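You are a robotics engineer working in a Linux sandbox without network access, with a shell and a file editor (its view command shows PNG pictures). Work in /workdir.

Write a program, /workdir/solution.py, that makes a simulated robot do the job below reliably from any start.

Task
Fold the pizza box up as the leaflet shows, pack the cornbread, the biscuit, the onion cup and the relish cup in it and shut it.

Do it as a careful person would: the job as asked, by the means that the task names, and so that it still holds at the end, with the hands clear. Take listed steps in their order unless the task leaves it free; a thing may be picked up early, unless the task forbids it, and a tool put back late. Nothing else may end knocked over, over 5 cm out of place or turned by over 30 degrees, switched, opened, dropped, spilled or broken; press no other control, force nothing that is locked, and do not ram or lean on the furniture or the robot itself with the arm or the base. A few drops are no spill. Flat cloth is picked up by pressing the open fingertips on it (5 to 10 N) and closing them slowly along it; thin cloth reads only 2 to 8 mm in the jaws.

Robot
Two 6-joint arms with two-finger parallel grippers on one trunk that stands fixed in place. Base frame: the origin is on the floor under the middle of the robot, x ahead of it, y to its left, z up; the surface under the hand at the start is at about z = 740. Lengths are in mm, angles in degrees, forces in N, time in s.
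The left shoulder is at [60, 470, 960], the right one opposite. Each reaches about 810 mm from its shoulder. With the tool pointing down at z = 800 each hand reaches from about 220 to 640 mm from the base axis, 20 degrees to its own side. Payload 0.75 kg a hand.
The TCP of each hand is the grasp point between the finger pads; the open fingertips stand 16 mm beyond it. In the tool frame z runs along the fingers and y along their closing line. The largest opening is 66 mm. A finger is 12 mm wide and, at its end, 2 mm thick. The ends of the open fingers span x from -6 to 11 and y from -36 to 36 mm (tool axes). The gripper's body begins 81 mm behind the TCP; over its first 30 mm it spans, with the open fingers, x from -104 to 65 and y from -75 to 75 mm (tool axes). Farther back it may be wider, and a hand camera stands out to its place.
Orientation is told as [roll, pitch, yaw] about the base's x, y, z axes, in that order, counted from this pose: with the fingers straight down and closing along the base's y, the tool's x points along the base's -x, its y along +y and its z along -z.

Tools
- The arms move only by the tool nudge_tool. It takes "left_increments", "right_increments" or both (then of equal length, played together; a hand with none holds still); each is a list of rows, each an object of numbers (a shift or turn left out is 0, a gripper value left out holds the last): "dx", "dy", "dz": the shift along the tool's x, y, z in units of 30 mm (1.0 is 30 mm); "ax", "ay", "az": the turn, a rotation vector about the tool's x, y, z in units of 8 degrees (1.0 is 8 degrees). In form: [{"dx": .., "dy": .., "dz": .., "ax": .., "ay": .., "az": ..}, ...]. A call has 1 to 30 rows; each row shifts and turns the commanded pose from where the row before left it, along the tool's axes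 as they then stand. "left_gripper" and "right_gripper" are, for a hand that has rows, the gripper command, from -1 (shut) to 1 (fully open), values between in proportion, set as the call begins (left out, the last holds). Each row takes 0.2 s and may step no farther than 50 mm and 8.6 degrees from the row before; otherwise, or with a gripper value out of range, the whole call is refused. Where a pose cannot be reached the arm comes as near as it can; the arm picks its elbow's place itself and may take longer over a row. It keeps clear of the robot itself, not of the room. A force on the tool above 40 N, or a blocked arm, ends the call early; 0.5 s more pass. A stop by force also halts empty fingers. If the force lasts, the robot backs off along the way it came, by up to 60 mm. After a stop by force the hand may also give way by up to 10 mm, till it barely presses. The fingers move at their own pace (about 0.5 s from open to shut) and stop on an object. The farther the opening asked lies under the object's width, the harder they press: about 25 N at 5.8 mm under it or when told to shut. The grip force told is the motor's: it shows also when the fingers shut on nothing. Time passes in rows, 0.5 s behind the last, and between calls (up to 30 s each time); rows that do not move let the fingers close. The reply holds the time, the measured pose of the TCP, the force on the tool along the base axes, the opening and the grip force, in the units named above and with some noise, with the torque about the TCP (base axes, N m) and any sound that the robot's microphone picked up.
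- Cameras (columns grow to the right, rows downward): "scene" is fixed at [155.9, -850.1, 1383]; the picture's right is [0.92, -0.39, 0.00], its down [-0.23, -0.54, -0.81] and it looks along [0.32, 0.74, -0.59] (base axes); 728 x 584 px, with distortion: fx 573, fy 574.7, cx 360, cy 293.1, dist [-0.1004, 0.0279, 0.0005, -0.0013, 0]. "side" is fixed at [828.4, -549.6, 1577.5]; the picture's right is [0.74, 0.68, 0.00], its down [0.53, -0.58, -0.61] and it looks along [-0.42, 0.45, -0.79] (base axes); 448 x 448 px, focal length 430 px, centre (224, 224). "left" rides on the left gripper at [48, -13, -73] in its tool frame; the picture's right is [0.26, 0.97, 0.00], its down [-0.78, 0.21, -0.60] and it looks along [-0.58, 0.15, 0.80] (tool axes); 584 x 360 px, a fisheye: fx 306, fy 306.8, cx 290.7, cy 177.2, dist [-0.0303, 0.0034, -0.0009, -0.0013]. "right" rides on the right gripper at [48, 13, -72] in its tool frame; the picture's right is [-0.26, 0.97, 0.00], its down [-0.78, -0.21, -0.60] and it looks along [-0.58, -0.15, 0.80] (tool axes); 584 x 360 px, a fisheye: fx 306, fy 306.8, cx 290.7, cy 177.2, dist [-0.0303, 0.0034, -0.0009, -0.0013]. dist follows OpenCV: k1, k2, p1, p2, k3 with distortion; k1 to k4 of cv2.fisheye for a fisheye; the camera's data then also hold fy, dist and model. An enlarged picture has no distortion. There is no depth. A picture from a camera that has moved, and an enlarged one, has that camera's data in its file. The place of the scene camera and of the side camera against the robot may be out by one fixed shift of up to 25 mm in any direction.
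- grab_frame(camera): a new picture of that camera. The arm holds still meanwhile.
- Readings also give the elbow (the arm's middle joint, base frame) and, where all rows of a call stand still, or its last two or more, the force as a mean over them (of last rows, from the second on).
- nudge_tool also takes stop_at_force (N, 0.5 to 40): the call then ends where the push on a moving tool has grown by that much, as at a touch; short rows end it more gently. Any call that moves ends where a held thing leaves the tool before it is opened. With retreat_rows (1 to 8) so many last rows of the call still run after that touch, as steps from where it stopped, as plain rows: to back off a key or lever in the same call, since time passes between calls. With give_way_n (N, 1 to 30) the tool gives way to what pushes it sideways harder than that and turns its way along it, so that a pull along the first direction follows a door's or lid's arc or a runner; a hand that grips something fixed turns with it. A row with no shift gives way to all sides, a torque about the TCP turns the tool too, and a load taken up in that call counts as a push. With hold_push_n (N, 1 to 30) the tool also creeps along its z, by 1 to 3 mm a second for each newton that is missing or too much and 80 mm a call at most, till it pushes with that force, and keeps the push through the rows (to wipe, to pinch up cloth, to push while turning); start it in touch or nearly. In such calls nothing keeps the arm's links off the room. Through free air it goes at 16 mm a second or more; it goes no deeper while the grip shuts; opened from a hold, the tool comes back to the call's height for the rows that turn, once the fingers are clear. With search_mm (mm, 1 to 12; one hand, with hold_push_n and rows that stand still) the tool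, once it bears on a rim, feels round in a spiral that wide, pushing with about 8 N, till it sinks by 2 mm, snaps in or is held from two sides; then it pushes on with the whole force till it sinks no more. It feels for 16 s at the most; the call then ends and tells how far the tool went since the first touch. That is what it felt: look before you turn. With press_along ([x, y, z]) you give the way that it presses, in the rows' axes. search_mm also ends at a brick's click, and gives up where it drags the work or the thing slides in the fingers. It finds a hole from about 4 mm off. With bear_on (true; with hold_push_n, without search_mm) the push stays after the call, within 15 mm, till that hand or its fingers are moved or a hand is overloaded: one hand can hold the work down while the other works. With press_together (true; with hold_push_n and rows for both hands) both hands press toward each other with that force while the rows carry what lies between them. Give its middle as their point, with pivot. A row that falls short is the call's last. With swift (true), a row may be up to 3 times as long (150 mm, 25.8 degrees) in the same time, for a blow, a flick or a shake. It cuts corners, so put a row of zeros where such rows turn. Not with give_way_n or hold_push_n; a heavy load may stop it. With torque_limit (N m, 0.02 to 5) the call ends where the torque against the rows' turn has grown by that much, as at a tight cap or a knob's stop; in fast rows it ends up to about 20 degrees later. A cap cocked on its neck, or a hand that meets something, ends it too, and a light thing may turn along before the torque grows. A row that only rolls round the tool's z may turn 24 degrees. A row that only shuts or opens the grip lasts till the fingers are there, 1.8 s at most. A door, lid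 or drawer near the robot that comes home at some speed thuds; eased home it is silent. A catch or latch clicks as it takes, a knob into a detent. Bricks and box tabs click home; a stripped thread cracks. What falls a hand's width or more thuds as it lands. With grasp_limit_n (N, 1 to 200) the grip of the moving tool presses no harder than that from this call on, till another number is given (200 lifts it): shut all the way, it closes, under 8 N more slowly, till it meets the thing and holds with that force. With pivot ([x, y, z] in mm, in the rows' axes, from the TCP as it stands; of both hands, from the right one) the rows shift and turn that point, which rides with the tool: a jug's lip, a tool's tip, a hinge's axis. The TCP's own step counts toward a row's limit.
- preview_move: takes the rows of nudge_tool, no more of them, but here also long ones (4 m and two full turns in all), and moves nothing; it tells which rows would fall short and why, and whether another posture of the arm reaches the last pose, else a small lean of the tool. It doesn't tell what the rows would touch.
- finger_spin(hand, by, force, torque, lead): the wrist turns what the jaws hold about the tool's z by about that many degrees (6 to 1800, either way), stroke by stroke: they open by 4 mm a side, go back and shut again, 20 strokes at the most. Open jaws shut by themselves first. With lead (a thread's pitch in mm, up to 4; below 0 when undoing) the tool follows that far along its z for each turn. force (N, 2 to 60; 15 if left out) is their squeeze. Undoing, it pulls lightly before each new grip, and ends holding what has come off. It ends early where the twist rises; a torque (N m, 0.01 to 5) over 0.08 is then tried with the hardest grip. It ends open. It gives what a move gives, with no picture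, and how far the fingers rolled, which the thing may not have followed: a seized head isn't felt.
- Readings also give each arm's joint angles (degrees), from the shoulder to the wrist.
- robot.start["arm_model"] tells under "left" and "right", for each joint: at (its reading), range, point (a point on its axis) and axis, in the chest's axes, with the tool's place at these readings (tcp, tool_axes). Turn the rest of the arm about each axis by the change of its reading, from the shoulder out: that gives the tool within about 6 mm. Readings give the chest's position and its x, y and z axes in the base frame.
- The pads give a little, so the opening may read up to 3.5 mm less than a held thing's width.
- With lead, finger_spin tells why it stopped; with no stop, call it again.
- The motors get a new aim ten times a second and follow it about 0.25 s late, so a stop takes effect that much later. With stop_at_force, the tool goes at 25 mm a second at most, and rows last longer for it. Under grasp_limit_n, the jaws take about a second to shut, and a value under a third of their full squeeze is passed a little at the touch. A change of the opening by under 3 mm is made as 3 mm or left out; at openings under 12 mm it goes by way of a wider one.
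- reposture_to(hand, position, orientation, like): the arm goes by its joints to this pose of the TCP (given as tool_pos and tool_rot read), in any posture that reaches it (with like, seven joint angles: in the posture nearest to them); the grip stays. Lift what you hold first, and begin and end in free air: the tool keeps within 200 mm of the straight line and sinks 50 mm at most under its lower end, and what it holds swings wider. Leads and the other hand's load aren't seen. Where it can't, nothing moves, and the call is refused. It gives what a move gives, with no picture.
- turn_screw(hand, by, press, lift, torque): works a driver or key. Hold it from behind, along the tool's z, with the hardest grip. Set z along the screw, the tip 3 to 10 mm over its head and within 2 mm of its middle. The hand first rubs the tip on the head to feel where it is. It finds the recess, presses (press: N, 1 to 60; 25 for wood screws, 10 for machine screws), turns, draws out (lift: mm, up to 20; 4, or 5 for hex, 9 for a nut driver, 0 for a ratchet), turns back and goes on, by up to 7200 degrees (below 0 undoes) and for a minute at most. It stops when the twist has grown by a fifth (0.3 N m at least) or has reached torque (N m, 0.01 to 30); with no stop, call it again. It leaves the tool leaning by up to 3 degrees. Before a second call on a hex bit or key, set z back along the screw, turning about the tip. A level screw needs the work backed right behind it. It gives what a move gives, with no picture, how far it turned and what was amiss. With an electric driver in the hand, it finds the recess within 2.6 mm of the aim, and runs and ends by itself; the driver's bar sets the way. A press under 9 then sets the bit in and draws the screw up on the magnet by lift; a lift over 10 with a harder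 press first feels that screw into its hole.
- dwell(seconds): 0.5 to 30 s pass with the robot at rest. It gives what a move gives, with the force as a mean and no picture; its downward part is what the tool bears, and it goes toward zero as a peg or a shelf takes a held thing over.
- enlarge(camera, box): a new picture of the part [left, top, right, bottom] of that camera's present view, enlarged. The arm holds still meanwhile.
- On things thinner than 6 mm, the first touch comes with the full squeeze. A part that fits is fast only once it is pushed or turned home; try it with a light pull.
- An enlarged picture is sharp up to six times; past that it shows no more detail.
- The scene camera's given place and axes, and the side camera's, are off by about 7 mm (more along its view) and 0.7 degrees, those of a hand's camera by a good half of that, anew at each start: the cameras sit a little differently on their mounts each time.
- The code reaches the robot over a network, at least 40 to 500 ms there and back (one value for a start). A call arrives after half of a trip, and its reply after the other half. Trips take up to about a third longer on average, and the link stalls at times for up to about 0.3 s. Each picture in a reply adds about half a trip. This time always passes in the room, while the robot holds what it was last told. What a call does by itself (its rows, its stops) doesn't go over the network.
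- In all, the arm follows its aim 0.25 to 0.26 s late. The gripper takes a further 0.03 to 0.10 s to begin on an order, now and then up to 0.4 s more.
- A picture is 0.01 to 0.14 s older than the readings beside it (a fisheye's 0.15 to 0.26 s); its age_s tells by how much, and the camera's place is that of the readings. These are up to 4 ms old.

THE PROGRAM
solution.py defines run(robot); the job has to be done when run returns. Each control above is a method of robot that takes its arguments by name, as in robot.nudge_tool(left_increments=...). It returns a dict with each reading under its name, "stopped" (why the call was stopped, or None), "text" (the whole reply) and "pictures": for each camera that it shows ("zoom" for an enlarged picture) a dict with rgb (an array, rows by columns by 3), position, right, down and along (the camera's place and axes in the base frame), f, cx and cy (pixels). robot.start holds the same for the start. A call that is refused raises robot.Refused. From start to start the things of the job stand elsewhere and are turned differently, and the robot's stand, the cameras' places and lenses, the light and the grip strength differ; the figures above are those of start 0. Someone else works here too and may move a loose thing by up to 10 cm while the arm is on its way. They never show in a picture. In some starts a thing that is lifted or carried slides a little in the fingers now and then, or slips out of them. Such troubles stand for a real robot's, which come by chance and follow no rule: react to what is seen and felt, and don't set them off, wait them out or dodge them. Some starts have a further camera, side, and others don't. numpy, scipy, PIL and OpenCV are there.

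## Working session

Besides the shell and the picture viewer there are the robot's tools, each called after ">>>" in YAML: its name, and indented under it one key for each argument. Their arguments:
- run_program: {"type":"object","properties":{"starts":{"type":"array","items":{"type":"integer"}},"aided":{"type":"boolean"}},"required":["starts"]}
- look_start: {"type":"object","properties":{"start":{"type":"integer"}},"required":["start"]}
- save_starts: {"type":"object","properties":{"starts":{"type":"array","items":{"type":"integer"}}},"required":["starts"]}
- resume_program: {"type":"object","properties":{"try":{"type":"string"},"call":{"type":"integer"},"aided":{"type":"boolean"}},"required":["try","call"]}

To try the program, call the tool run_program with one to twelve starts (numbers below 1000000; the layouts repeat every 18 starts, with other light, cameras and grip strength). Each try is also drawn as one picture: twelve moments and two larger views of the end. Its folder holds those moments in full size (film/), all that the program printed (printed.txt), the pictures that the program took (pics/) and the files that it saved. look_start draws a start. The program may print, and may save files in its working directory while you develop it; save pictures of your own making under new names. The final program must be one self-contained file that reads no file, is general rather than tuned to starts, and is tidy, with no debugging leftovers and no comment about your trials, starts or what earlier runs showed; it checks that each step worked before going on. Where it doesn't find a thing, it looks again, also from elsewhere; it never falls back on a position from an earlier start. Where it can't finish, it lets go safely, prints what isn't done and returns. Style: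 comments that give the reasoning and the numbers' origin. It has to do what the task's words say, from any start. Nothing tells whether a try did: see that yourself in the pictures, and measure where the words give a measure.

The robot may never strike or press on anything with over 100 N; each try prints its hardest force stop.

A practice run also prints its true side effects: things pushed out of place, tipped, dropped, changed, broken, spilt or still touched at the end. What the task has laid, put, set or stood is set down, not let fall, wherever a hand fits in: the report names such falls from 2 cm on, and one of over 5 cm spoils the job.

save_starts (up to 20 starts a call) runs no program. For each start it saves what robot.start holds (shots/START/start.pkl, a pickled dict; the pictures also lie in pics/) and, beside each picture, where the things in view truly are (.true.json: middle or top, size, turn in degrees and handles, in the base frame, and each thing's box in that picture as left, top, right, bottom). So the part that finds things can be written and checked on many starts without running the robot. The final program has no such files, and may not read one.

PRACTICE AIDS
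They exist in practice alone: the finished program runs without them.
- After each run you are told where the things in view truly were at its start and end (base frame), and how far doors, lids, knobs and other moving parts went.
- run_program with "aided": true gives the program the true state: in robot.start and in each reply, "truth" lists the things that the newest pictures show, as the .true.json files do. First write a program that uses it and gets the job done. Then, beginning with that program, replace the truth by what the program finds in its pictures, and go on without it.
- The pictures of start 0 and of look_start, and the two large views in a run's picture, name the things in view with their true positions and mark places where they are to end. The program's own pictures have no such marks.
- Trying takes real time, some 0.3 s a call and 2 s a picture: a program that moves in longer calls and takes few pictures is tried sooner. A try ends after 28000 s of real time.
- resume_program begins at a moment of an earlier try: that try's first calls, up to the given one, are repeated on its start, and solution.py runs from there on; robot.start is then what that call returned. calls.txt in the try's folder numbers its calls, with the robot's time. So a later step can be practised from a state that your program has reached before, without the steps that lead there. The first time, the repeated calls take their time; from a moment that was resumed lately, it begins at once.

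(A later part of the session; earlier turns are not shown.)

```bash
cd /workdir; ls; ls src dev; wc -l src/*.py
```

```text
dev
pics
runs
shots
solution.py
src
start0
dev:
body.py
build.py
cal.pkl
cal.py
cal2.py
calls.py
cam.py
dry.py
dry2.py
dryfood.py
drywrap.py
e1.py
e10.py
e11.py
e12.py
e13.py
e2.py
e3.py
e4.py
e5.py
e6.py
e7.py
e8.py
e9.py
fooddata.py
foodtest.py
ft.sh
jumps.py
last.py
lib0.py
mk.py
off.py
p.sh
sub.py
tile.py
trace.py
wrap.py
x_quick.py
x_truthfood.py

src:
a_base.py
b_arm.py
c_vision.py
d_food.py
e_bench.py
f_fold.py
g_lid.py
h_pack.py
j_job.py
   74 src/a_base.py
  322 src/b_arm.py
  419 src/c_vision.py
  107 src/d_food.py
  117 src/e_bench.py
  308 src/f_fold.py
  206 src/g_lid.py
  131 src/h_pack.py
   98 src/j_job.py
 1782 total
```

```bash
cd /workdir; cat src/a_base.py src/b_arm.py
```

```text
"""Fold the pizza box as the leaflet shows, pack the four foods in it and shut it.

Lengths are in mm, angles in degrees (joint angles in radians), forces in N.

The readings put the fingertips up to a centimetre from where they are, and the
card is 3 mm thick.  So the flat blank first serves as a calibration target for
both arms and all cameras.  After that a hinged model of the box is fitted to
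fresh pictures before each step, to aim it, and after it, to check it.
"""
from collections import namedtuple
from contextlib import suppress
from functools import partial

import cv2
import numpy as np
from scipy.spatial.transform import Rotation


# ---------------------------------------------------------------- geometry

def vec(*values):
    return np.array(values, float)


X, Y, UP = np.eye(3)
ZERO = np.zeros(3)


def cos(degrees):
    return np.cos(np.radians(degrees))


def sin(degrees):
    return np.sin(np.radians(degrees))


def norm(v):
    return np.linalg.norm(v, axis=-1)


def unit(v):
    return v / np.maximum(norm(v), 1e-9)[..., None]


def dot(a, b):
    return (a * b).sum(-1)


def turn(axis, degrees=1.0):
    """Rotation matrix for a turn by length(axis) * degrees about the axis."""
    return cv2.Rodrigues(np.radians(degrees) * np.asarray(axis, float))[0]


def turn_between(a, b):
    """Rotation vector, in the axes a, that takes the axes a to the axes b."""
    return Rotation.from_matrix(a.T @ b).as_rotvec(degrees=True)


def tool_axes(pointing, closing):
    """Axes of a hand whose fingers point and close along the given ways."""
    z = unit(pointing)
    y = unit(closing - z * (closing @ z))
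    return np.stack([np.cross(y, z), y, z], 1)


def steps(first, last, count):
    """Even steps that leave out the first value and end on the last."""
    return np.linspace(first, last, count + 1)[1:]


class StepFailed(Exception):
    """A step did not come out as it should."""


# -------------------------------------------------------------------- arms

# Shoulders, link lengths and joint ranges are those of robot.start["arm_model"],
# with the upper arm counted as the straight line from shoulder to elbow.
SHOULDER = {"left": vec(60, 470, 960), "right": vec(60, -470, 960)}
UPPER_ARM, FOREARM, HAND = 305.9, 300.0, 199.7
# The ranges, less a margin for calibration and load, and clear of the straight
# elbow and the straight wrist.
JOINT_LOW = np.radians([-170, -60, 22, -168, 12, -168])
JOINT_HIGH = np.radians([170, 77, 160, 168, 121, 168])

# Each joint's stiffness (N m / rad), its sag under the arm's own weight
# (rad / N m) and the lag that friction leaves (rad): commands against readings.
STIFFNESS = vec(150, 265, 227, 20, 45, 10)
SAG = np.radians([0, 0.12, 0.17, 0.5, 0.5, 0])
FRICTION_LAG = np.radians([0.19, 0.65, 0.57, 0.22, 0.18, 0.37])

DOWN = tool_axes(-UP, Y)
# Fingers closing along x, with the camera's housing turned away from the shoulder.
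ACROSS = {"right": tool_axes(-UP, -X), "left": tool_axes(-UP, X)}
OPEN = 66
TIP, PADS = vec(2, 0, 16), vec(2, 0, 11)  # between the fingertips and the pads, in tool axes

# Rail, motor, camera housing and wrist as blocks (x, y, z ranges in tool axes).
HAND_BLOCKS = [((-20, 20), (-75, 75), (-102, -72)), ((-28, 66), (-30, 30), (-140, -76)),
               ((-108, -25), (-22, 22), (-140, -94)), ((-30, 30), (-35, 35), (-225, -140))]
HAND_CORNERS = np.array([[(x, y, z) for x in xs for y in ys for z in zs]
                         for xs, ys, zs in HAND_BLOCKS], float)
# The robot keeps its hands off its platform: out of these x below these z (preview_move).
PLATFORM = (187, 843), (167, 900)

# Put the hand's `spot` (tool axes) on `point` and have it push there with `force`.
Aim = namedtuple("Aim", "point axes spot force", defaults=(TIP, ZERO))


def links(hand, q):
    """Axis of each joint, a point on each axis, and the tool's axes."""
    axes, place = np.eye(3), SHOULDER[hand]
    ways, places = [], []
    for way, angle, length in zip((UP, Y, Y, UP, Y, UP), q, (0, UPPER_ARM, FOREARM, 0, 0, 0)):
        ways.append(axes @ way)
        places.append(place)
        axes = axes @ turn(way, np.degrees(angle))
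        place = place + axes[:, 2] * length
    return np.array(ways), np.array(places), axes


def forward(hand, q):
    _, places, axes = links(hand, q)
    return places[5] + axes[:, 2] * HAND, axes


def inverse(hand, tcp, axes):
    wrist = tcp - axes[:, 2] * HAND - SHOULDER[hand]
    elbow = np.arccos(np.clip((wrist @ wrist - UPPER_ARM ** 2 - FOREARM ** 2)
                              / (2 * UPPER_ARM * FOREARM), -1, 1))
    waist = np.arctan2(wrist[1], wrist[0])
    shoulder = (np.arctan2(norm(wrist[:2]), wrist[2])
                - np.arctan2(FOREARM * np.sin(elbow), UPPER_ARM + FOREARM * np.cos(elbow)))
    m = (turn(UP, np.degrees(waist)) @ turn(Y, np.degrees(shoulder + elbow))).T @ axes
    return vec(waist, shoulder, elbow, np.arctan2(m[1, 2], m[0, 2]),
               np.arccos(np.clip(m[2, 2], -1, 1)), np.arctan2(m[2, 1], -m[2, 0]))


def own_weight(hand, q):
    """Torque of the arm's weight on each joint (N m); each link weighs about 0.8 kg."""
    ways, places, axes = links(hand, q)
    torque = np.zeros(6)
    for joints, mass, middle in ((2, 0.8, places[1:3].mean(0)), (3, 0.75, places[2:4].mean(0)),
                                 (6, 0.8, places[5] + axes @ vec(-6, 0, 100))):
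        torque[:joints] += mass * 9.81e-3 * dot(ways, np.cross(UP, middle - places))[:joints]
    return torque


def finger(axes, way, opening=OPEN, back=0):
    """Spot on the pad of the finger that lies toward `way`, `back` behind its tip.

    The pads stand 5.5 degrees (a slope of 0.096) apart from the tool's axis."""
    return TIP + vec(0, np.sign(axes[:, 1] @ way) * (opening / 2 + 0.096 * back), -back)


def room(aim, points):
    """About how far the open hand at this aim keeps from the nearest of the points."""
    points = (points - aim.point) @ aim.axes + aim.spot
    x, y, z = (points - TIP).T
    y = np.abs(y) - OPEN / 2
    fingers = np.max([z, -z - 80, np.abs(x) - 5 + 0.325 * z, -y - 0.096 * z, y - 2 + 0.445 * z], 0)
    low, high = HAND_CORNERS.min(1)[:, None], HAND_CORNERS.max(1)[:, None]
    return min(fingers.min(), np.maximum(low - points, points - high).max(-1).min())


class Arm:
    """One arm, moved by true poses: misreading, sag and friction are made up for."""

    def __init__(self, rig, name):
        self.rig, self.name = rig, name
        self.misreading = np.zeros(12)  # each joint's offset, then its flex per N m
        self.lead = np.zeros(6)
        self.guess_command()
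        self.rest_here()

    def read_pose(self):
        turned = Rotation.from_euler("xyz", self.rig.reply[self.name + "_tool_rot"], degrees=True)
        return vec(*self.rig.reply[self.name + "_tool_pos"]), turned.as_matrix() @ DOWN

    def read_joints(self):
        return inverse(self.name, *self.read_pose())

    def joint_error(self, q, misreading=None):
        offset, flex = np.split(self.misreading if misreading is None else misreading, 2)
        return np.radians(offset + flex * own_weight(self.name, q))

    def joints(self):
        q = self.read_joints()
        return q + self.joint_error(q)

    def where(self, spot=TIP):
        tcp, axes = forward(self.name, self.joints())
        return tcp + axes @ spot

    @property
    def opening(self):
        return self.rig.reply[self.name + "_opening"]

    def rest_here(self):
        self.aim = Aim(self.where(), forward(self.name, self.joints())[1])

    def guess_command(self):
        """Rows count from the commanded pose, which is not told.  At the start and after
        a stop it is about the measured one less the sag."""
        q = self.read_joints()
        self.sent, self.is_guessed = forward(self.name, q - SAG * own_weight(self.name, q)), True

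    def confirm_command(self):
        """Make that guess true by commanding it outright, which takes free air."""
        if self.is_guessed:
            turned = Rotation.from_matrix(self.sent[1] @ DOWN.T).as_euler("xyz", degrees=True)
            with suppress(self.rig.robot.Refused):
                self.rig.call("reposture_to", hand=self.name, position=self.sent[0].tolist(),
                              orientation=turned.tolist(),
                              like=self.rig.reply[self.name + "_joint angles"])
                self.is_guessed = False

    def joints_for(self, aim):
        return inverse(self.name, aim.point - aim.axes @ aim.spot, aim.axes)

    def reaches(self, aim):
        q = self.joints_for(aim)
        return np.all((q > JOINT_LOW) & (q < JOINT_HIGH))

    def clears_platform(self, aim):
        q = self.joints_for(aim)
        tcp, axes = forward(self.name, q - self.joint_error(q) - SAG * own_weight(self.name, q))
        x, _, z = (tcp + HAND_CORNERS @ axes.T).T
        return not any(np.any((x < front) & (z < top)) for front, top in PLATFORM)

    def lean(self, aim, about, wish=0):
        """The aim, tilted about an axis by as near to `wish` as the arm can reach."""
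        for angle in sorted(range(-56, 57), key=lambda a: abs(a - wish)):
            tilted = aim._replace(axes=turn(about, angle) @ aim.axes)
            if self.reaches(tilted):
                return tilted
        raise StepFailed(f"the {self.name} hand cannot reach {aim.point.round()}")

    def radial(self, point, tilt):
        """Tool axes tilted straight away from the shoulder, as reaches farthest."""
        out = unit((point - SHOULDER[self.name]) * [1, 1, 0])
        return tool_axes(out * sin(tilt) - UP * cos(tilt), np.cross(UP, out))

    def hulls(self):
        """Corner points of convex pieces that cover the arm, the fingers first."""
        _, places, axes = links(self.name, self.joints())
        gap = self.opening / 2
        pieces = [[(2 + a * half, side * (gap + y), 16 - back) for a in (-1, 1)
                   for back, half, ys in ((-2, 7, (-2, 4)), (70, 30, (4, 34))) for y in ys]
                  for side in (-1, 1)]
        pieces += list(HAND_CORNERS)
        pieces = [places[5] + (np.array(piece) + UP * HAND) @ axes.T for piece in pieces]
        ball = np.vstack([np.eye(3), -np.eye(3)]) * 70
        return pieces + [np.vstack([a + ball, b + ball]) for a, b in (
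            (places[1] - UP * 120, places[1]), places[1:3], places[2:4])]

    def command_for(self, aim):
        """The pose to command so that the soft joints come to rest on the aim."""
        q = self.joints_for(aim)
        self.lead = np.clip(self.lead + 4 * (q - self.joints_for(self.aim)),
                            -FRICTION_LAG, FRICTION_LAG)
        self.aim = aim
        ways, places, _ = links(self.name, q)
        push = np.cross(ways, aim.point - places) @ aim.force / 1000 / STIFFNESS
        return forward(self.name, q - self.joint_error(q) - SAG * own_weight(self.name, q)
                       + self.lead + push)

    def row_to(self, aim):
        """The next row; what it has beyond a row's limits is left to the rows after it."""
        (tcp, axes), (goal, goal_axes) = self.sent, self.command_for(aim)
        shift, spin = axes.T @ (goal - tcp), turn_between(axes, goal_axes)
        share = 1 / max(1, norm(shift) / 49, norm(spin) / 8.5)
        self.sent = tcp + axes @ shift * share, axes @ turn(spin, share)
        values = np.r_[shift / 30, spin / 8] * share
        return dict(zip(("dx", "dy", "dz", "ax", "ay", "az"), values.tolist()))

    def path(self, aims, step=25):
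        """Straight lines through the aims, cut into rows of `step` mm, 7 degrees, 5 N."""
        rows, last = [], self.aim
        for aim in aims:
            start = last.point + last.axes @ (aim.spot - last.spot)
            spin = turn_between(last.axes, aim.axes)
            count = int(np.ceil(max(1, norm(aim.point - start) / step, norm(spin) / 7,
                                    norm(aim.force - last.force) / 5)))
            rows += [Aim(start + (aim.point - start) * k, last.axes @ turn(spin, k), aim.spot,
                         last.force + (aim.force - last.force) * k) for k in steps(0, 1, count)]
            last = aim
        return rows

    def swing(self, aim):
        """Rows for a long way through free air: by the joints, so that none passes its
        range, but never dipping under the straight line."""
        q0, q1 = self.joints_for(self.aim), self.joints_for(aim)
        z0 = (self.aim.point + self.aim.axes @ (aim.spot - self.aim.spot))[2]
        aims = []
        for k in steps(0, 1, 1 + int(np.degrees(np.abs(q1 - q0).max()) / 12)):
            tcp, axes = forward(self.name, q0 + (q1 - q0) * k)
            point = tcp + axes @ aim.spot
            point[2] = max(point[2], z0 + (aim.point[2] - z0) * k)
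            aims.append(Aim(point, axes, aim.spot))
        return self.path(aims, 35)

    def move(self, *aims, step=25, jaws=None, **options):
        self.rig.play({self: self.path(aims, step)}, {self: jaws}, **options)

    def travel(self, aim, jaws=None):
        self.rig.play({self: self.swing(aim)}, {self: jaws})

    def home_in(self, aim, step, lead=ZERO):
        """Move to the aim, and make up for what the readings then show to be missing."""
        self.move(aim._replace(point=aim.point + lead), step=step)
        for _ in range(2):
            miss = aim.point - self.where(aim.spot)
            if norm(miss) > 13:
                raise StepFailed(f"something is in the {self.name} hand's way")
            if norm(miss) > 2.5:
                self.shift(0.6 * miss)  # with friction made up for, the whole would overshoot

    def shift(self, by, step=25, jaws=None):
        self.move(self.aim._replace(point=self.aim.point + by), step=step, jaws=jaws)

    def lift(self, height, jaws=None):
        self.move(raised(self.aim, 0), raised(self.aim, height), jaws=jaws)

    def press(self, force):
        self.move(self.aim._replace(force=force))

    def close_onto_finger(self, aim=None):
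        """Shut the jaws while the finger that is aimed keeps its place."""
        aim = aim or self.aim
        for opening in (44, 22, 0):
            self.move(aim._replace(spot=aim.spot * (1, opening / OPEN, 1)), step=4, jaws=opening)

    def jaws(self, opening, rows=3, **options):
        self.rig.play({self: [self.aim] * rows}, {self: opening}, **options)

    def let_go(self):
        if self.opening < 27:
            self.press(ZERO)
            self.jaws(48)


def raised(aim, height):
    return aim._replace(point=aim.point + UP * height, force=ZERO)


class Rig:
    """The robot: both arms, the latest reply, and what has been heard."""

    def __init__(self, robot):
        self.robot, self.reply = robot, robot.start
        self.fixed_cameras = [c for c in ("scene", "side") if c in robot.start["pictures"]]
        self.clicks = 0
        self.arms = {name: Arm(self, name) for name in SHOULDER}

    def call(self, control, **arguments):
        # A picture comes without readings, so the last ones are kept.
        self.reply = {**self.reply, **getattr(self.robot, control)(**arguments)}
        self.clicks += sum(line.count("click") for line in self.reply["text"].split("\n")
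                           if line.startswith("heard"))

    def wait(self, seconds):
        self.call("dwell", seconds=seconds)

    def play(self, paths, jaws=None, check=None, **options):
        """Run rows for one arm or both together; the shorter path holds its end.
        `check` is called when the robot reports that a held thing has left the hand."""
        count, done = max(map(len, paths.values())), 0
        while done < count:
            rows = range(done, min(count, done + 30))
            arguments = {arm.name + "_increments": [arm.row_to(path[min(k, len(path) - 1)])
                                                    for k in rows] for arm, path in paths.items()}
            for arm, opening in (jaws or {}).items():
                if opening is not None:
                    arguments[arm.name + "_gripper"] = float(np.clip(opening / OPEN, 0, 1) * 2 - 1)
            self.call("nudge_tool", **arguments, **options)
            stopped = self.reply["stopped"]
            if not stopped and "out of reach" not in self.reply["text"]:
                done = rows.stop
                continue
            halted = [arm for name, arm in self.arms.items()
                      if stopped or name + " hand out of reach" in self.reply["text"]]
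            for arm in halted:
                arm.guess_command()
            if not stopped or "left the tool" not in stopped:
                for arm in halted:
                    arm.rest_here()
                raise StepFailed(stopped or "a pose was out of reach")
            # This stop also comes when a pinched panel merely bears on one pad alone.
            # Then go on, with both hands' pushes renewed.
            if check:
                check()
            done += int(stopped.split("row ")[1].split()[0]) - 1 if "row " in stopped else 0
            paths = {arm: paths.get(arm, [arm.aim]) for arm in self.arms.values()}
```

```bash
cd /workdir; cat src/c_vision.py
```

```text
# --------------------------------------------------------------- box model

# The blank as measured in enlarged pictures.  Box axes: the origin lies under
# the middle of the base, x points away from the robot, y toward the front wall.
CARD, BOARD = 3.0, 12.0  # thickness of the card, and of the board that it lies on
HALF_WIDTH, HALF_LENGTH = 91.5, 96.5  # base, crease to crease
WALL, WALL_TOP, LID, WING_HINGE = 53.3, 6.6, 182.0, 86.3
NEAR, FAR, FRONT, BACK = -1, 1, 1, -1
SIDE_NAME = {NEAR: "near", FAR: "far"}
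END_NAME = {FRONT: "front", BACK: "back"}
FRONT_CREASES = ("front wall", "wall top", "inner wall")
LID_FLAPS = ("near wing", "far wing", "lid flap")

Panel = namedtuple("Panel", "name parent hinge outward outline")


def blank_panels():
    def symmetric(*half):
        return list(half) + [(-x, y) for x, y in half[::-1]]

    panels = [
        Panel("base", None, ZERO, X, symmetric((91.5, -96.7), (91.5, 96.5))),
        Panel("front wall", "base", 96.5 * Y, Y, symmetric((93, 96.5), (93, 149.6))),
        Panel("wall top", "front wall", 149.6 * Y, Y, symmetric((90, 149.6), (90, 156.2))),
        Panel("inner wall", "wall top", 156.2 * Y, Y, symmetric(
            (89.5, 156.2), (86, 208), (69, 208), (65, 210.5), (37, 210.5), (33, 208))),
        Panel("back wall", "base", -96.7 * Y, -Y, symmetric((93, -150), (93, -96.7))),
        Panel("lid", "back wall", -150 * Y, -Y, symmetric((86.5, -332), (86.5, -150))),
        Panel("lid flap", "lid", -332 * Y, -Y, symmetric((70.5, -378), (83, -332)))]
    for s, side in SIDE_NAME.items():
        def mirrored(points, e=1):
            return [(s * x, e * y) for x, y in points][::s * e]

        panels.append(Panel(side + " side", "base", s * HALF_WIDTH * X, s * X, mirrored(
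            [(91.5, -93.5), (145, -93.5), (145, 93.5), (91.5, 93.5)])))
        panels.append(Panel(side + " wing", "lid", s * WING_HINGE * X, s * X, mirrored(
            [(86.5, -328), (133.2, -309), (133.2, -204), (124, -187), (115, -173), (105, -163),
             (98, -158), (86.5, -156)])))
        for e, end in END_NAME.items():
            panels.append(Panel(f"{side} {end} ear", side + " side", e * 93 * Y, e * Y, mirrored(
                [(94, 93.5), (143.5, 93.5), (143.5, 133), (133, 153), (94, 153)], e)))
    return panels


PANELS = blank_panels()
PANEL_INDEX = {panel.name: k for k, panel in enumerate(PANELS)}


def draw_blank():
    """Points every 5 mm round each panel (panel, place, way), and a map of which
    panel lies where on the blank, in half millimetres from (-200, -400)."""
    owner, places, ways = [], [], []
    chart = np.full((1400, 800), -1, np.int16)
    for k, panel in enumerate(PANELS):
        corners = np.array([(x, y, CARD / 2) for x, y in panel.outline])
        cv2.fillPoly(chart, [np.int32(np.round(2 * (corners[:, :2] + (200, 400))))], k)
        for a, b in zip(corners, np.roll(corners, -1, 0)):
            count = int(norm(b - a) / 5)
            for i in range(count):
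                owner.append(k)
                places.append(a + (b - a) * (i + 0.5) / count)
                ways.append(unit(b - a))
    return np.array(owner), np.array(places), np.array(ways), chart


EDGE_OWNER, EDGE_PLACE, EDGE_WAY, BLANK_CHART = draw_blank()


class Box:
    """The box's place (3 numbers), its roll, pitch and yaw, and each crease's angle."""
    SIZE = 5 + len(PANELS)

    def __init__(self, values):
        self.values = np.array(values, float)

    def __getitem__(self, crease):
        return self.values[5 + PANEL_INDEX[crease]]

    def __setitem__(self, crease, angle):
        self.values[5 + PANEL_INDEX[crease]] = angle

    def folded(self, angles):
        box = Box(self.values)
        for crease, angle in angles.items():
            box[crease] = angle
        return box

    @property
    def origin(self):
        return self.values[:3]

    @property
    def axes(self):
        return turn(UP, self.values[5]) @ turn(Y, self.values[4]) @ turn(X, self.values[3])

    def at(self, *point):
        return self.origin + self.axes @ vec(*point)

    def aim(self, point, axes, spot=TIP, force=ZERO):
        """An aim that is given in box axes."""
        return Aim(self.at(*point), self.axes @ axes, spot, self.axes @ vec(*force))

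    def placed(self):
        """For each panel the turn and shift that take the flat blank to where it is."""
        turns, shifts = [self.axes], [self.origin]
        for panel in PANELS[1:]:
            k, hinge = PANEL_INDEX[panel.parent], panel.hinge + UP * CARD / 2
            fold = turn((panel.outward[1], -panel.outward[0], 0), self[panel.name])
            turns.append(turns[k] @ fold)
            shifts.append(shifts[k] + turns[k] @ (hinge - fold @ hinge))
        return np.array(turns), np.array(shifts)

    def points(self, owner, flat):
        turns, shifts = self.placed()
        return np.einsum("nij,nj->ni", turns[owner], flat) + shifts[owner]

    def first_hit(self, eye, targets):
        """Distance to the first panel on each line of sight, and that panel's index."""
        rays, hits = unit(targets - eye), []
        for k, (axes, shift) in enumerate(zip(*self.placed())):
            start, ways = (eye - shift) @ axes, rays @ axes
            reach = (CARD / 2 - start[2]) / (ways[:, 2] + 1e-12)
            cell = np.clip(2 * (start[:2] + ways[:, :2] * reach[:, None] + (200, 400)) + 0.5,
                           0, (799, 1399)).astype(int)
            hit = (BLANK_CHART[cell[:, 1], cell[:, 0]] == k) & (reach > 0)
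            hits.append(np.where(hit, reach, np.inf))
        return np.min(hits, 0), np.argmin(hits, 0)


# ------------------------------------------------------------------ seeing

# The contour of the box as one camera sees it: for each point its panel, its place
# on the blank and in the room, the way out of the card, and whether it is part of
# the outline (True) or has more card behind it.
Contour = namedtuple("Contour", "owner flat points outward outline")


def sample(image, pixels):
    """The image's values at rows of pixels."""
    pixels = np.float32(pixels)
    return cv2.remap(image, pixels, None, cv2.INTER_LINEAR) if pixels.size else pixels[..., 0]


class View:
    """A fresh picture with its camera."""

    def __init__(self, rig, camera):
        rig.call("grab_frame", camera=camera)
        self.camera, self.picture = camera, rig.reply["pictures"][camera]
        self.place = vec(*self.picture["position"])
        self.axes = np.array([self.picture[k] for k in ("right", "down", "along")], float).T
        self.arm, self.jitter = rig.arms.get(camera), np.zeros(7)
        if self.arm:
            tcp, axes = self.arm.read_pose()
            self.joints = self.arm.read_joints()
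            self.place, self.axes = axes.T @ (self.place - tcp), axes.T @ self.axes
        self.hulls = [hull for arm in rig.arms.values()
                      for hull in arm.hulls()[:2 if arm is self.arm else None]]
        rgb = cv2.GaussianBlur(np.float32(self.picture["rgb"]), (0, 0), 0.8) + 10
        self.colour, self.shade = np.log(rgb), np.log(rgb.mean(-1))
        # Card is redder than the board, or, where it glares white, brighter.
        self.kraft = self.colour[..., 0] - 0.7 * self.colour[..., 2]

    def corrected(self, error, jitter):
        """The camera's true place and axes, given the errors of its mount (6 numbers)
        and its arm (12 more), and this one picture's own."""
        place, tilt = self.place + error[:3], turn(error[3:6])
        axes = tilt @ self.axes
        if self.arm:  # tilted about the fingertips, which thus keep their place in the picture
            tcp, tool = forward(self.camera,
                                self.joints + self.arm.joint_error(self.joints, error[6:]))
            place, axes = tcp + tool @ (TIP + tilt @ (place - TIP)), tool @ axes
        return place + jitter[:3], turn(jitter[3:6]) @ axes

    def settle(self, pose):
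        """Take this pose for the camera, and mask what the robot covers in the picture."""
        self.pose = pose
        clear = np.zeros(self.shade.shape, np.uint8)
        clear[4:-4, 4:-4] = 1
        for hull in self.hulls:
            share = np.linspace(0, 0.5, 5)[:, None, None, None]  # a fisheye bends straight edges
            points = (hull * share + hull[:, None] * (1 - share)).reshape(-1, 3)
            points = points[unit(points - pose[0]) @ pose[1][:, 2] > 0.25]
            if len(points) > 2:
                cv2.fillConvexPoly(clear, cv2.convexHull(np.int32(self.project(points))), 0)
        self.clear = np.float32(clear)

    def project(self, points, pose=None):
        place, axes = pose or self.pose
        x, y, z = np.moveaxis((points - place) @ axes, -1, 0)
        lens, off_axis = self.picture, np.hypot(x, y) + 1e-9
        k = lens.get("dist")
        if lens.get("model") == "fisheye":
            angle = np.minimum(np.arctan2(off_axis, z), 1.45)
            scale = angle * np.polyval([k[3], k[2], k[1], k[0], 1], angle ** 2) / off_axis
            x, y = x * scale, y * scale
        else:
            z = np.maximum(z, off_axis / 2)  # keeps what is far out of view, out of view
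            x, y = x / z, y / z
            if k is not None:
                r2 = x * x + y * y
                scale = np.polyval([k[4], k[1], k[0], 1], r2)
                x, y = (x * scale + 2 * k[2] * x * y + k[3] * (r2 + 2 * x * x),
                        y * scale + 2 * k[3] * x * y + k[2] * (r2 + 2 * y * y))
        return np.stack([lens["f"] * x + lens["cx"],
                         lens.get("fy", lens["f"]) * y + lens["cy"]], -1)

    def contour(self, box):
        eye, (turns, _) = self.pose[0], box.placed()
        points = box.points(EDGE_OWNER, EDGE_PLACE)
        along = np.einsum("nij,nj->ni", turns[EDGE_OWNER], EDGE_WAY)
        normal = turns[EDGE_OWNER, :, 2]
        across = np.cross(along, unit(points - eye))
        outward = unit(across) * np.sign(dot(across, np.cross(along, normal)))[:, None]
        # Of a cut edge's two rims, the contour is the one farther out in the picture.
        rim = np.sign(dot(outward, normal))[:, None] * CARD / 2
        points = points + rim * normal
        distance = norm(points - eye)
        beyond, behind = box.first_hit(eye, points + 2.5 * outward)
        hidden = np.minimum(beyond, box.first_hit(eye, points - 2.5 * outward)[0] + 8) < distance - 6
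        facing = np.abs(dot(unit(points - eye), normal)) + 0.01
        runs_on = ((beyond < distance + np.maximum(12, 6 / facing))
                   & (np.abs(dot(turns[behind, :, 2], normal)) > cos(25)))
        keep = (~hidden & ~runs_on & (norm(across) > 0.25)
                & (sample(self.clear, self.project(points[None]))[0] > 0.99))
        return Contour(EDGE_OWNER[keep], (EDGE_PLACE + rim * UP)[keep], points[keep],
                       outward[keep], np.isinf(beyond[keep]))

    def edges(self, contour, reach):
        """The picture's edge for each contour point, sought within about `reach` mm.

        Gives its pixel, its normal, how far off it lies and how clear it is (0 to 1)."""
        pixels = self.project(contour.points)
        normal = self.project(contour.points + contour.outward) - pixels
        radius = np.clip(reach * norm(normal), 1.5, 40)[:, None]
        normal = unit(normal)
        span = int(2 * radius.max(initial=1)) + 4
        offsets = np.arange(-span, span + 1.0)
        line = pixels[:, None] + normal[:, None] * offsets[:, None]
        kraft, shade, clear = (sample(m, line) for m in (self.kraft, self.shade, self.clear))
        # Against the board, kraft falls by about 0.5; between panels only the shade changes.
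        fall, change = kraft[:, :-2] - kraft[:, 2:], np.abs(shade[:, :-2] - shade[:, 2:])
        slope = np.where(contour.outline[:, None], fall / 0.2 + change / 1.2, change / 0.25)
        before, here, after, offsets = slope[:, :-2], slope[:, 1:-1], slope[:, 2:], offsets[2:-2]
        strength = np.tanh(here) * (here > np.maximum(before, after)) * (clear[:, 4:] > 0.99)
        best = (np.arange(len(pixels)),
                np.argmax(strength * np.exp(-0.5 * (offsets / radius) ** 2), 1))
        off = offsets[best[1]] + np.clip(
            (after - before)[best] / (4 * here - 2 * before - 2 * after + 1e-6)[best], -0.5, 0.5)
        clarity = np.clip(strength[best] - 0.1, 0, 1) * (np.abs(off) < 2 * radius[:, 0])
        return pixels + normal * off[:, None], normal, off / radius[:, 0], clarity

    def contrast(self, contour, moves, margin):
        """How card-like it is just inside the outline and how unlike just outside,
        summed, for each of several (turn, shifts) of the whole contour."""
        points, out = contour.points[contour.outline][::3], contour.outward[contour.outline][::3]
        scores = []
        for axes, shifts in moves:
            pair = [self.project((points + side * margin * out) @ axes.T + shifts[:, None])
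                    for side in (-1, 1)]
            step = np.clip(sample(self.kraft, pair[0]) - sample(self.kraft, pair[1]), -0.4, 0.4)
            scores.append((step * sample(self.clear, pair[0]) * sample(self.clear, pair[1])).sum(1))
        return np.array(scores) / 0.4


# How far things may be from what is told (one standard deviation, mm and degrees).
FIXED_MOUNT = vec(15, 15, 15, 0.8, 0.8, 0.8)
HAND_MOUNT = vec(0.6, 0.6, 0.8, 0.4, 0.4, 0.4)  # once the fingertips have been found
ARM_MISREADING = vec(1, 0.7, 0.7, 3, 3, 3, 0, 0.06, 0.08, 0.3, 0.3, 0)
# What no calibration explains in a single picture: its pose, and blur's
# widening of the card (pixels).
JITTER = {True: vec(0.4, 0.4, 0.4, 0.08, 0.08, 0.08, 0.5),
          False: vec(0.3, 0.3, 0.3, 0.01, 0.01, 0.01, 0.5)}


class Eyes:
    """Fits the box model, and at first the cameras' and arms' errors, to pictures."""

    def __init__(self, rig):
        self.rig = rig
        self.errors = {camera: np.zeros(6) for camera in rig.fixed_cameras}
        self.errors.update({hand: np.zeros(18) for hand in rig.arms})

    def view(self, camera):
        view = View(self.rig, camera)
        view.settle(view.corrected(self.errors[camera], np.zeros(6)))
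        return view

    def find_fingertips(self, views):
        """Learn how a hand's camera is shifted on its mount from where the dark, open
        fingers show in the mean of its pictures."""
        view, shade = views[0], np.mean([view.shade for view in views], 0)
        # A tip is 10 wide; the finger widens by 0.325 a side and thickens by 0.445 per mm.
        rims = [(rim, out) for s in (-1, 1) for k in np.linspace(0.5, 9.5, 7) for rim, out in (
            ((k - 2.6, s * 33.5, 16), -s * Y),
            ((-2.6 - 0.325 * k, s * (33.5 + 0.096 * k), 16 - k), -s * Y),
            ((7.5 + 0.325 * k, s * (35.2 + 0.445 * k), 16 - k), X))]
        points, out = np.array(rims).swapaxes(0, 1)
        best = ZERO
        for pitch, count in ((2, 10), (0.7, 6), (0.2, 6)):
            shifts = best + pitch * (np.indices([2 * count + 1] * 3).reshape(3, -1).T - count)
            pose = view.place + shifts[:, None], view.axes
            inside, outside = (sample(shade, view.project(points + side * (pitch + 0.2) * out, pose))
                               for side in (-1, 1))
            best = shifts[(np.exp(outside) - np.exp(inside)).sum(1).argmax()]
        self.errors[view.camera] = np.r_[best, np.zeros(15)]

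    def find_board_edge(self, views, box):
        """The dark board's near edge against the wooden table, as x = slope * y + x0."""
        lines = np.array([(slope, x0) for slope in np.arange(-0.1, 0.1, 0.004)
                          for x0 in np.arange(190.0, box.origin[0] - 20)])
        ys = box.origin[1] + np.arange(-300.0, 250, 25)
        xs, score = lines[:, :1] * ys + lines[:, 1:], 0
        for view in views:
            # From before the board its side shows too, down to the table.
            zs = box.origin[2] - BOARD * (view.pose[0][0] < xs)
            table, board = (view.project(np.stack([xs + d, ys + 0 * xs, zs], -1)) for d in (-2, 2))
            step = np.clip(sample(view.kraft, table) - sample(view.kraft, board), -0.6, 0.6)
            score += (step * sample(view.clear, table) * sample(view.clear, board)).sum(1)
        return lines[score.argmax()]

    def search(self, views, box, reach, yaw_reach, pitch):
        """The box, slid and turned on a grid to where its outline stands out best."""
        grid = np.arange(-reach, reach + 1.0, pitch)
        shifts = np.array([(x, y, 0) for x in grid for y in grid])
        yaws = np.arange(-yaw_reach, yaw_reach + 0.1, pitch / 3)
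        moves = [(turn(UP, a), box.origin - turn(UP, a) @ box.origin + shifts) for a in yaws]
        scores = sum(view.contrast(view.contour(box), moves, pitch) for view in views)
        i, j = np.unravel_index(scores.argmax(), scores.shape)
        found = Box(box.values)
        found.values[[0, 1, 2, 5]] += np.r_[shifts[j], yaws[i]]
        return found, scores.max()

    def agreement(self, views, box, reach=1.5):
        """For each panel, how much of its contour lies on edges, and how much is in view."""
        met, seen = np.zeros((2, len(PANELS)))
        for view in views:
            contour = view.contour(box)
            _, _, off, clarity = view.edges(contour, reach)
            np.add.at(met, contour.owner, np.minimum(1, 3 * clarity) * np.exp(-0.5 * off ** 2))
            np.add.at(seen, contour.owner, 1)
        return met, seen

    def best_fold(self, views, box, folds, reach):
        """The box as it is or with one of these sets of angles: whichever meets most edges."""
        def merit(trial):
            met, seen = self.agreement(views, trial, reach)
            return met.sum() - 0.5 * seen.sum() - norm(trial.values - box.values) / 30

        return max([box] + [box.folded(fold) for fold in folds], key=merit)

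    def scan(self, views, box, crease):
        return self.best_fold(views, box, [{crease: a} for a in range(0, 120, 4)], 2.5)

    def scan_lid(self, views, box):
        """The lid hangs on two creases, which have to be sought together."""
        return self.best_fold(views, box, [{"back wall": a, "lid": b} for a in range(8, 90, 10)
                                           for b in range(0, 96, 5)], 5)

    def fit(self, views, box, doubt, reaches, calibrate=False):
        """Draw the model's contours onto the pictures' edges, seeking ever nearer.

        `doubt` is the standard deviation of each of the box's values beforehand; the
        fitted box comes back with what is left of it."""
        parts = {"box": (box.values, doubt)}
        for camera, error in self.errors.items():
            spread = np.r_[HAND_MOUNT, ARM_MISREADING] if camera in SHOULDER else FIXED_MOUNT
            parts[camera] = error, spread * calibrate
        parts.update({view: (np.zeros(7), JITTER[bool(view.arm)]) for view in views})
        prior, spread = (np.concatenate(column) for column in zip(*parts.values()))
        slots = dict(zip(parts, np.split(np.arange(len(prior)),
                                         np.cumsum([len(p) for p, _ in parts.values()]))))
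        x, free = prior.copy(), np.flatnonzero(spread)
        for view in views:
            x[slots[view]] = view.jitter

        def pose(view, x):
            return view.corrected(x[slots[view.camera]], x[slots[view]])

        for reach in reaches:
            slopes, misses, weights, scales = [], [], [], []
            for view in views:
                view.settle(pose(view, x))
                contour = view.contour(Box(x[slots["box"]]))
                pixels, normal, _, clarity = view.edges(contour, reach)

                def miss(x):
                    points = Box(x[slots["box"]]).points(contour.owner, contour.flat)
                    return (dot(view.project(points, pose(view, x)) - pixels, normal)
                            + x[slots[view][6]] * contour.outline)

                misses.append(miss(x))
                slope = np.zeros((len(pixels), len(x)))
                for k in np.r_[slots["box"], slots[view.camera], slots[view]]:
                    if spread[k]:
                        slope[:, k] = (miss(x + 0.01 * (np.arange(len(x)) == k)) - misses[-1]) / 0.01
                slopes.append(slope[:, free] * spread[free])
                # Edges between panels are too many to tell apart from afar.
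                weights.append(clarity * (contour.outline | (reach <= 4)))
                size = norm(view.project(contour.points + contour.outward)
                            - view.project(contour.points))
                scales.append(np.maximum(0.7, 0.4 * reach * size))
            slope, miss, weight, scale = map(np.concatenate, (slopes, misses, weights, scales))
            start = now = (x - prior)[free] / spread[free]
            for _ in range(6):  # reweighting (Cauchy) sheds the edges of other things
                left = miss + slope @ (now - start)
                pull = slope.T * weight / (scale ** 2 + left ** 2)
                firmness = pull @ slope + np.eye(len(free))
                now = now - np.linalg.solve(firmness, pull @ left + now)
            x[free] = prior[free] + now * spread[free]
        for view in views:
            view.jitter = x[slots[view]]
            view.settle(pose(view, x))
        if calibrate:
            self.errors = {camera: x[slots[camera]] for camera in self.errors}
        spread[free] *= np.sqrt(np.diag(np.linalg.inv(firmness)))
        return Box(x[slots["box"]]), Box(spread[slots["box"]])
```

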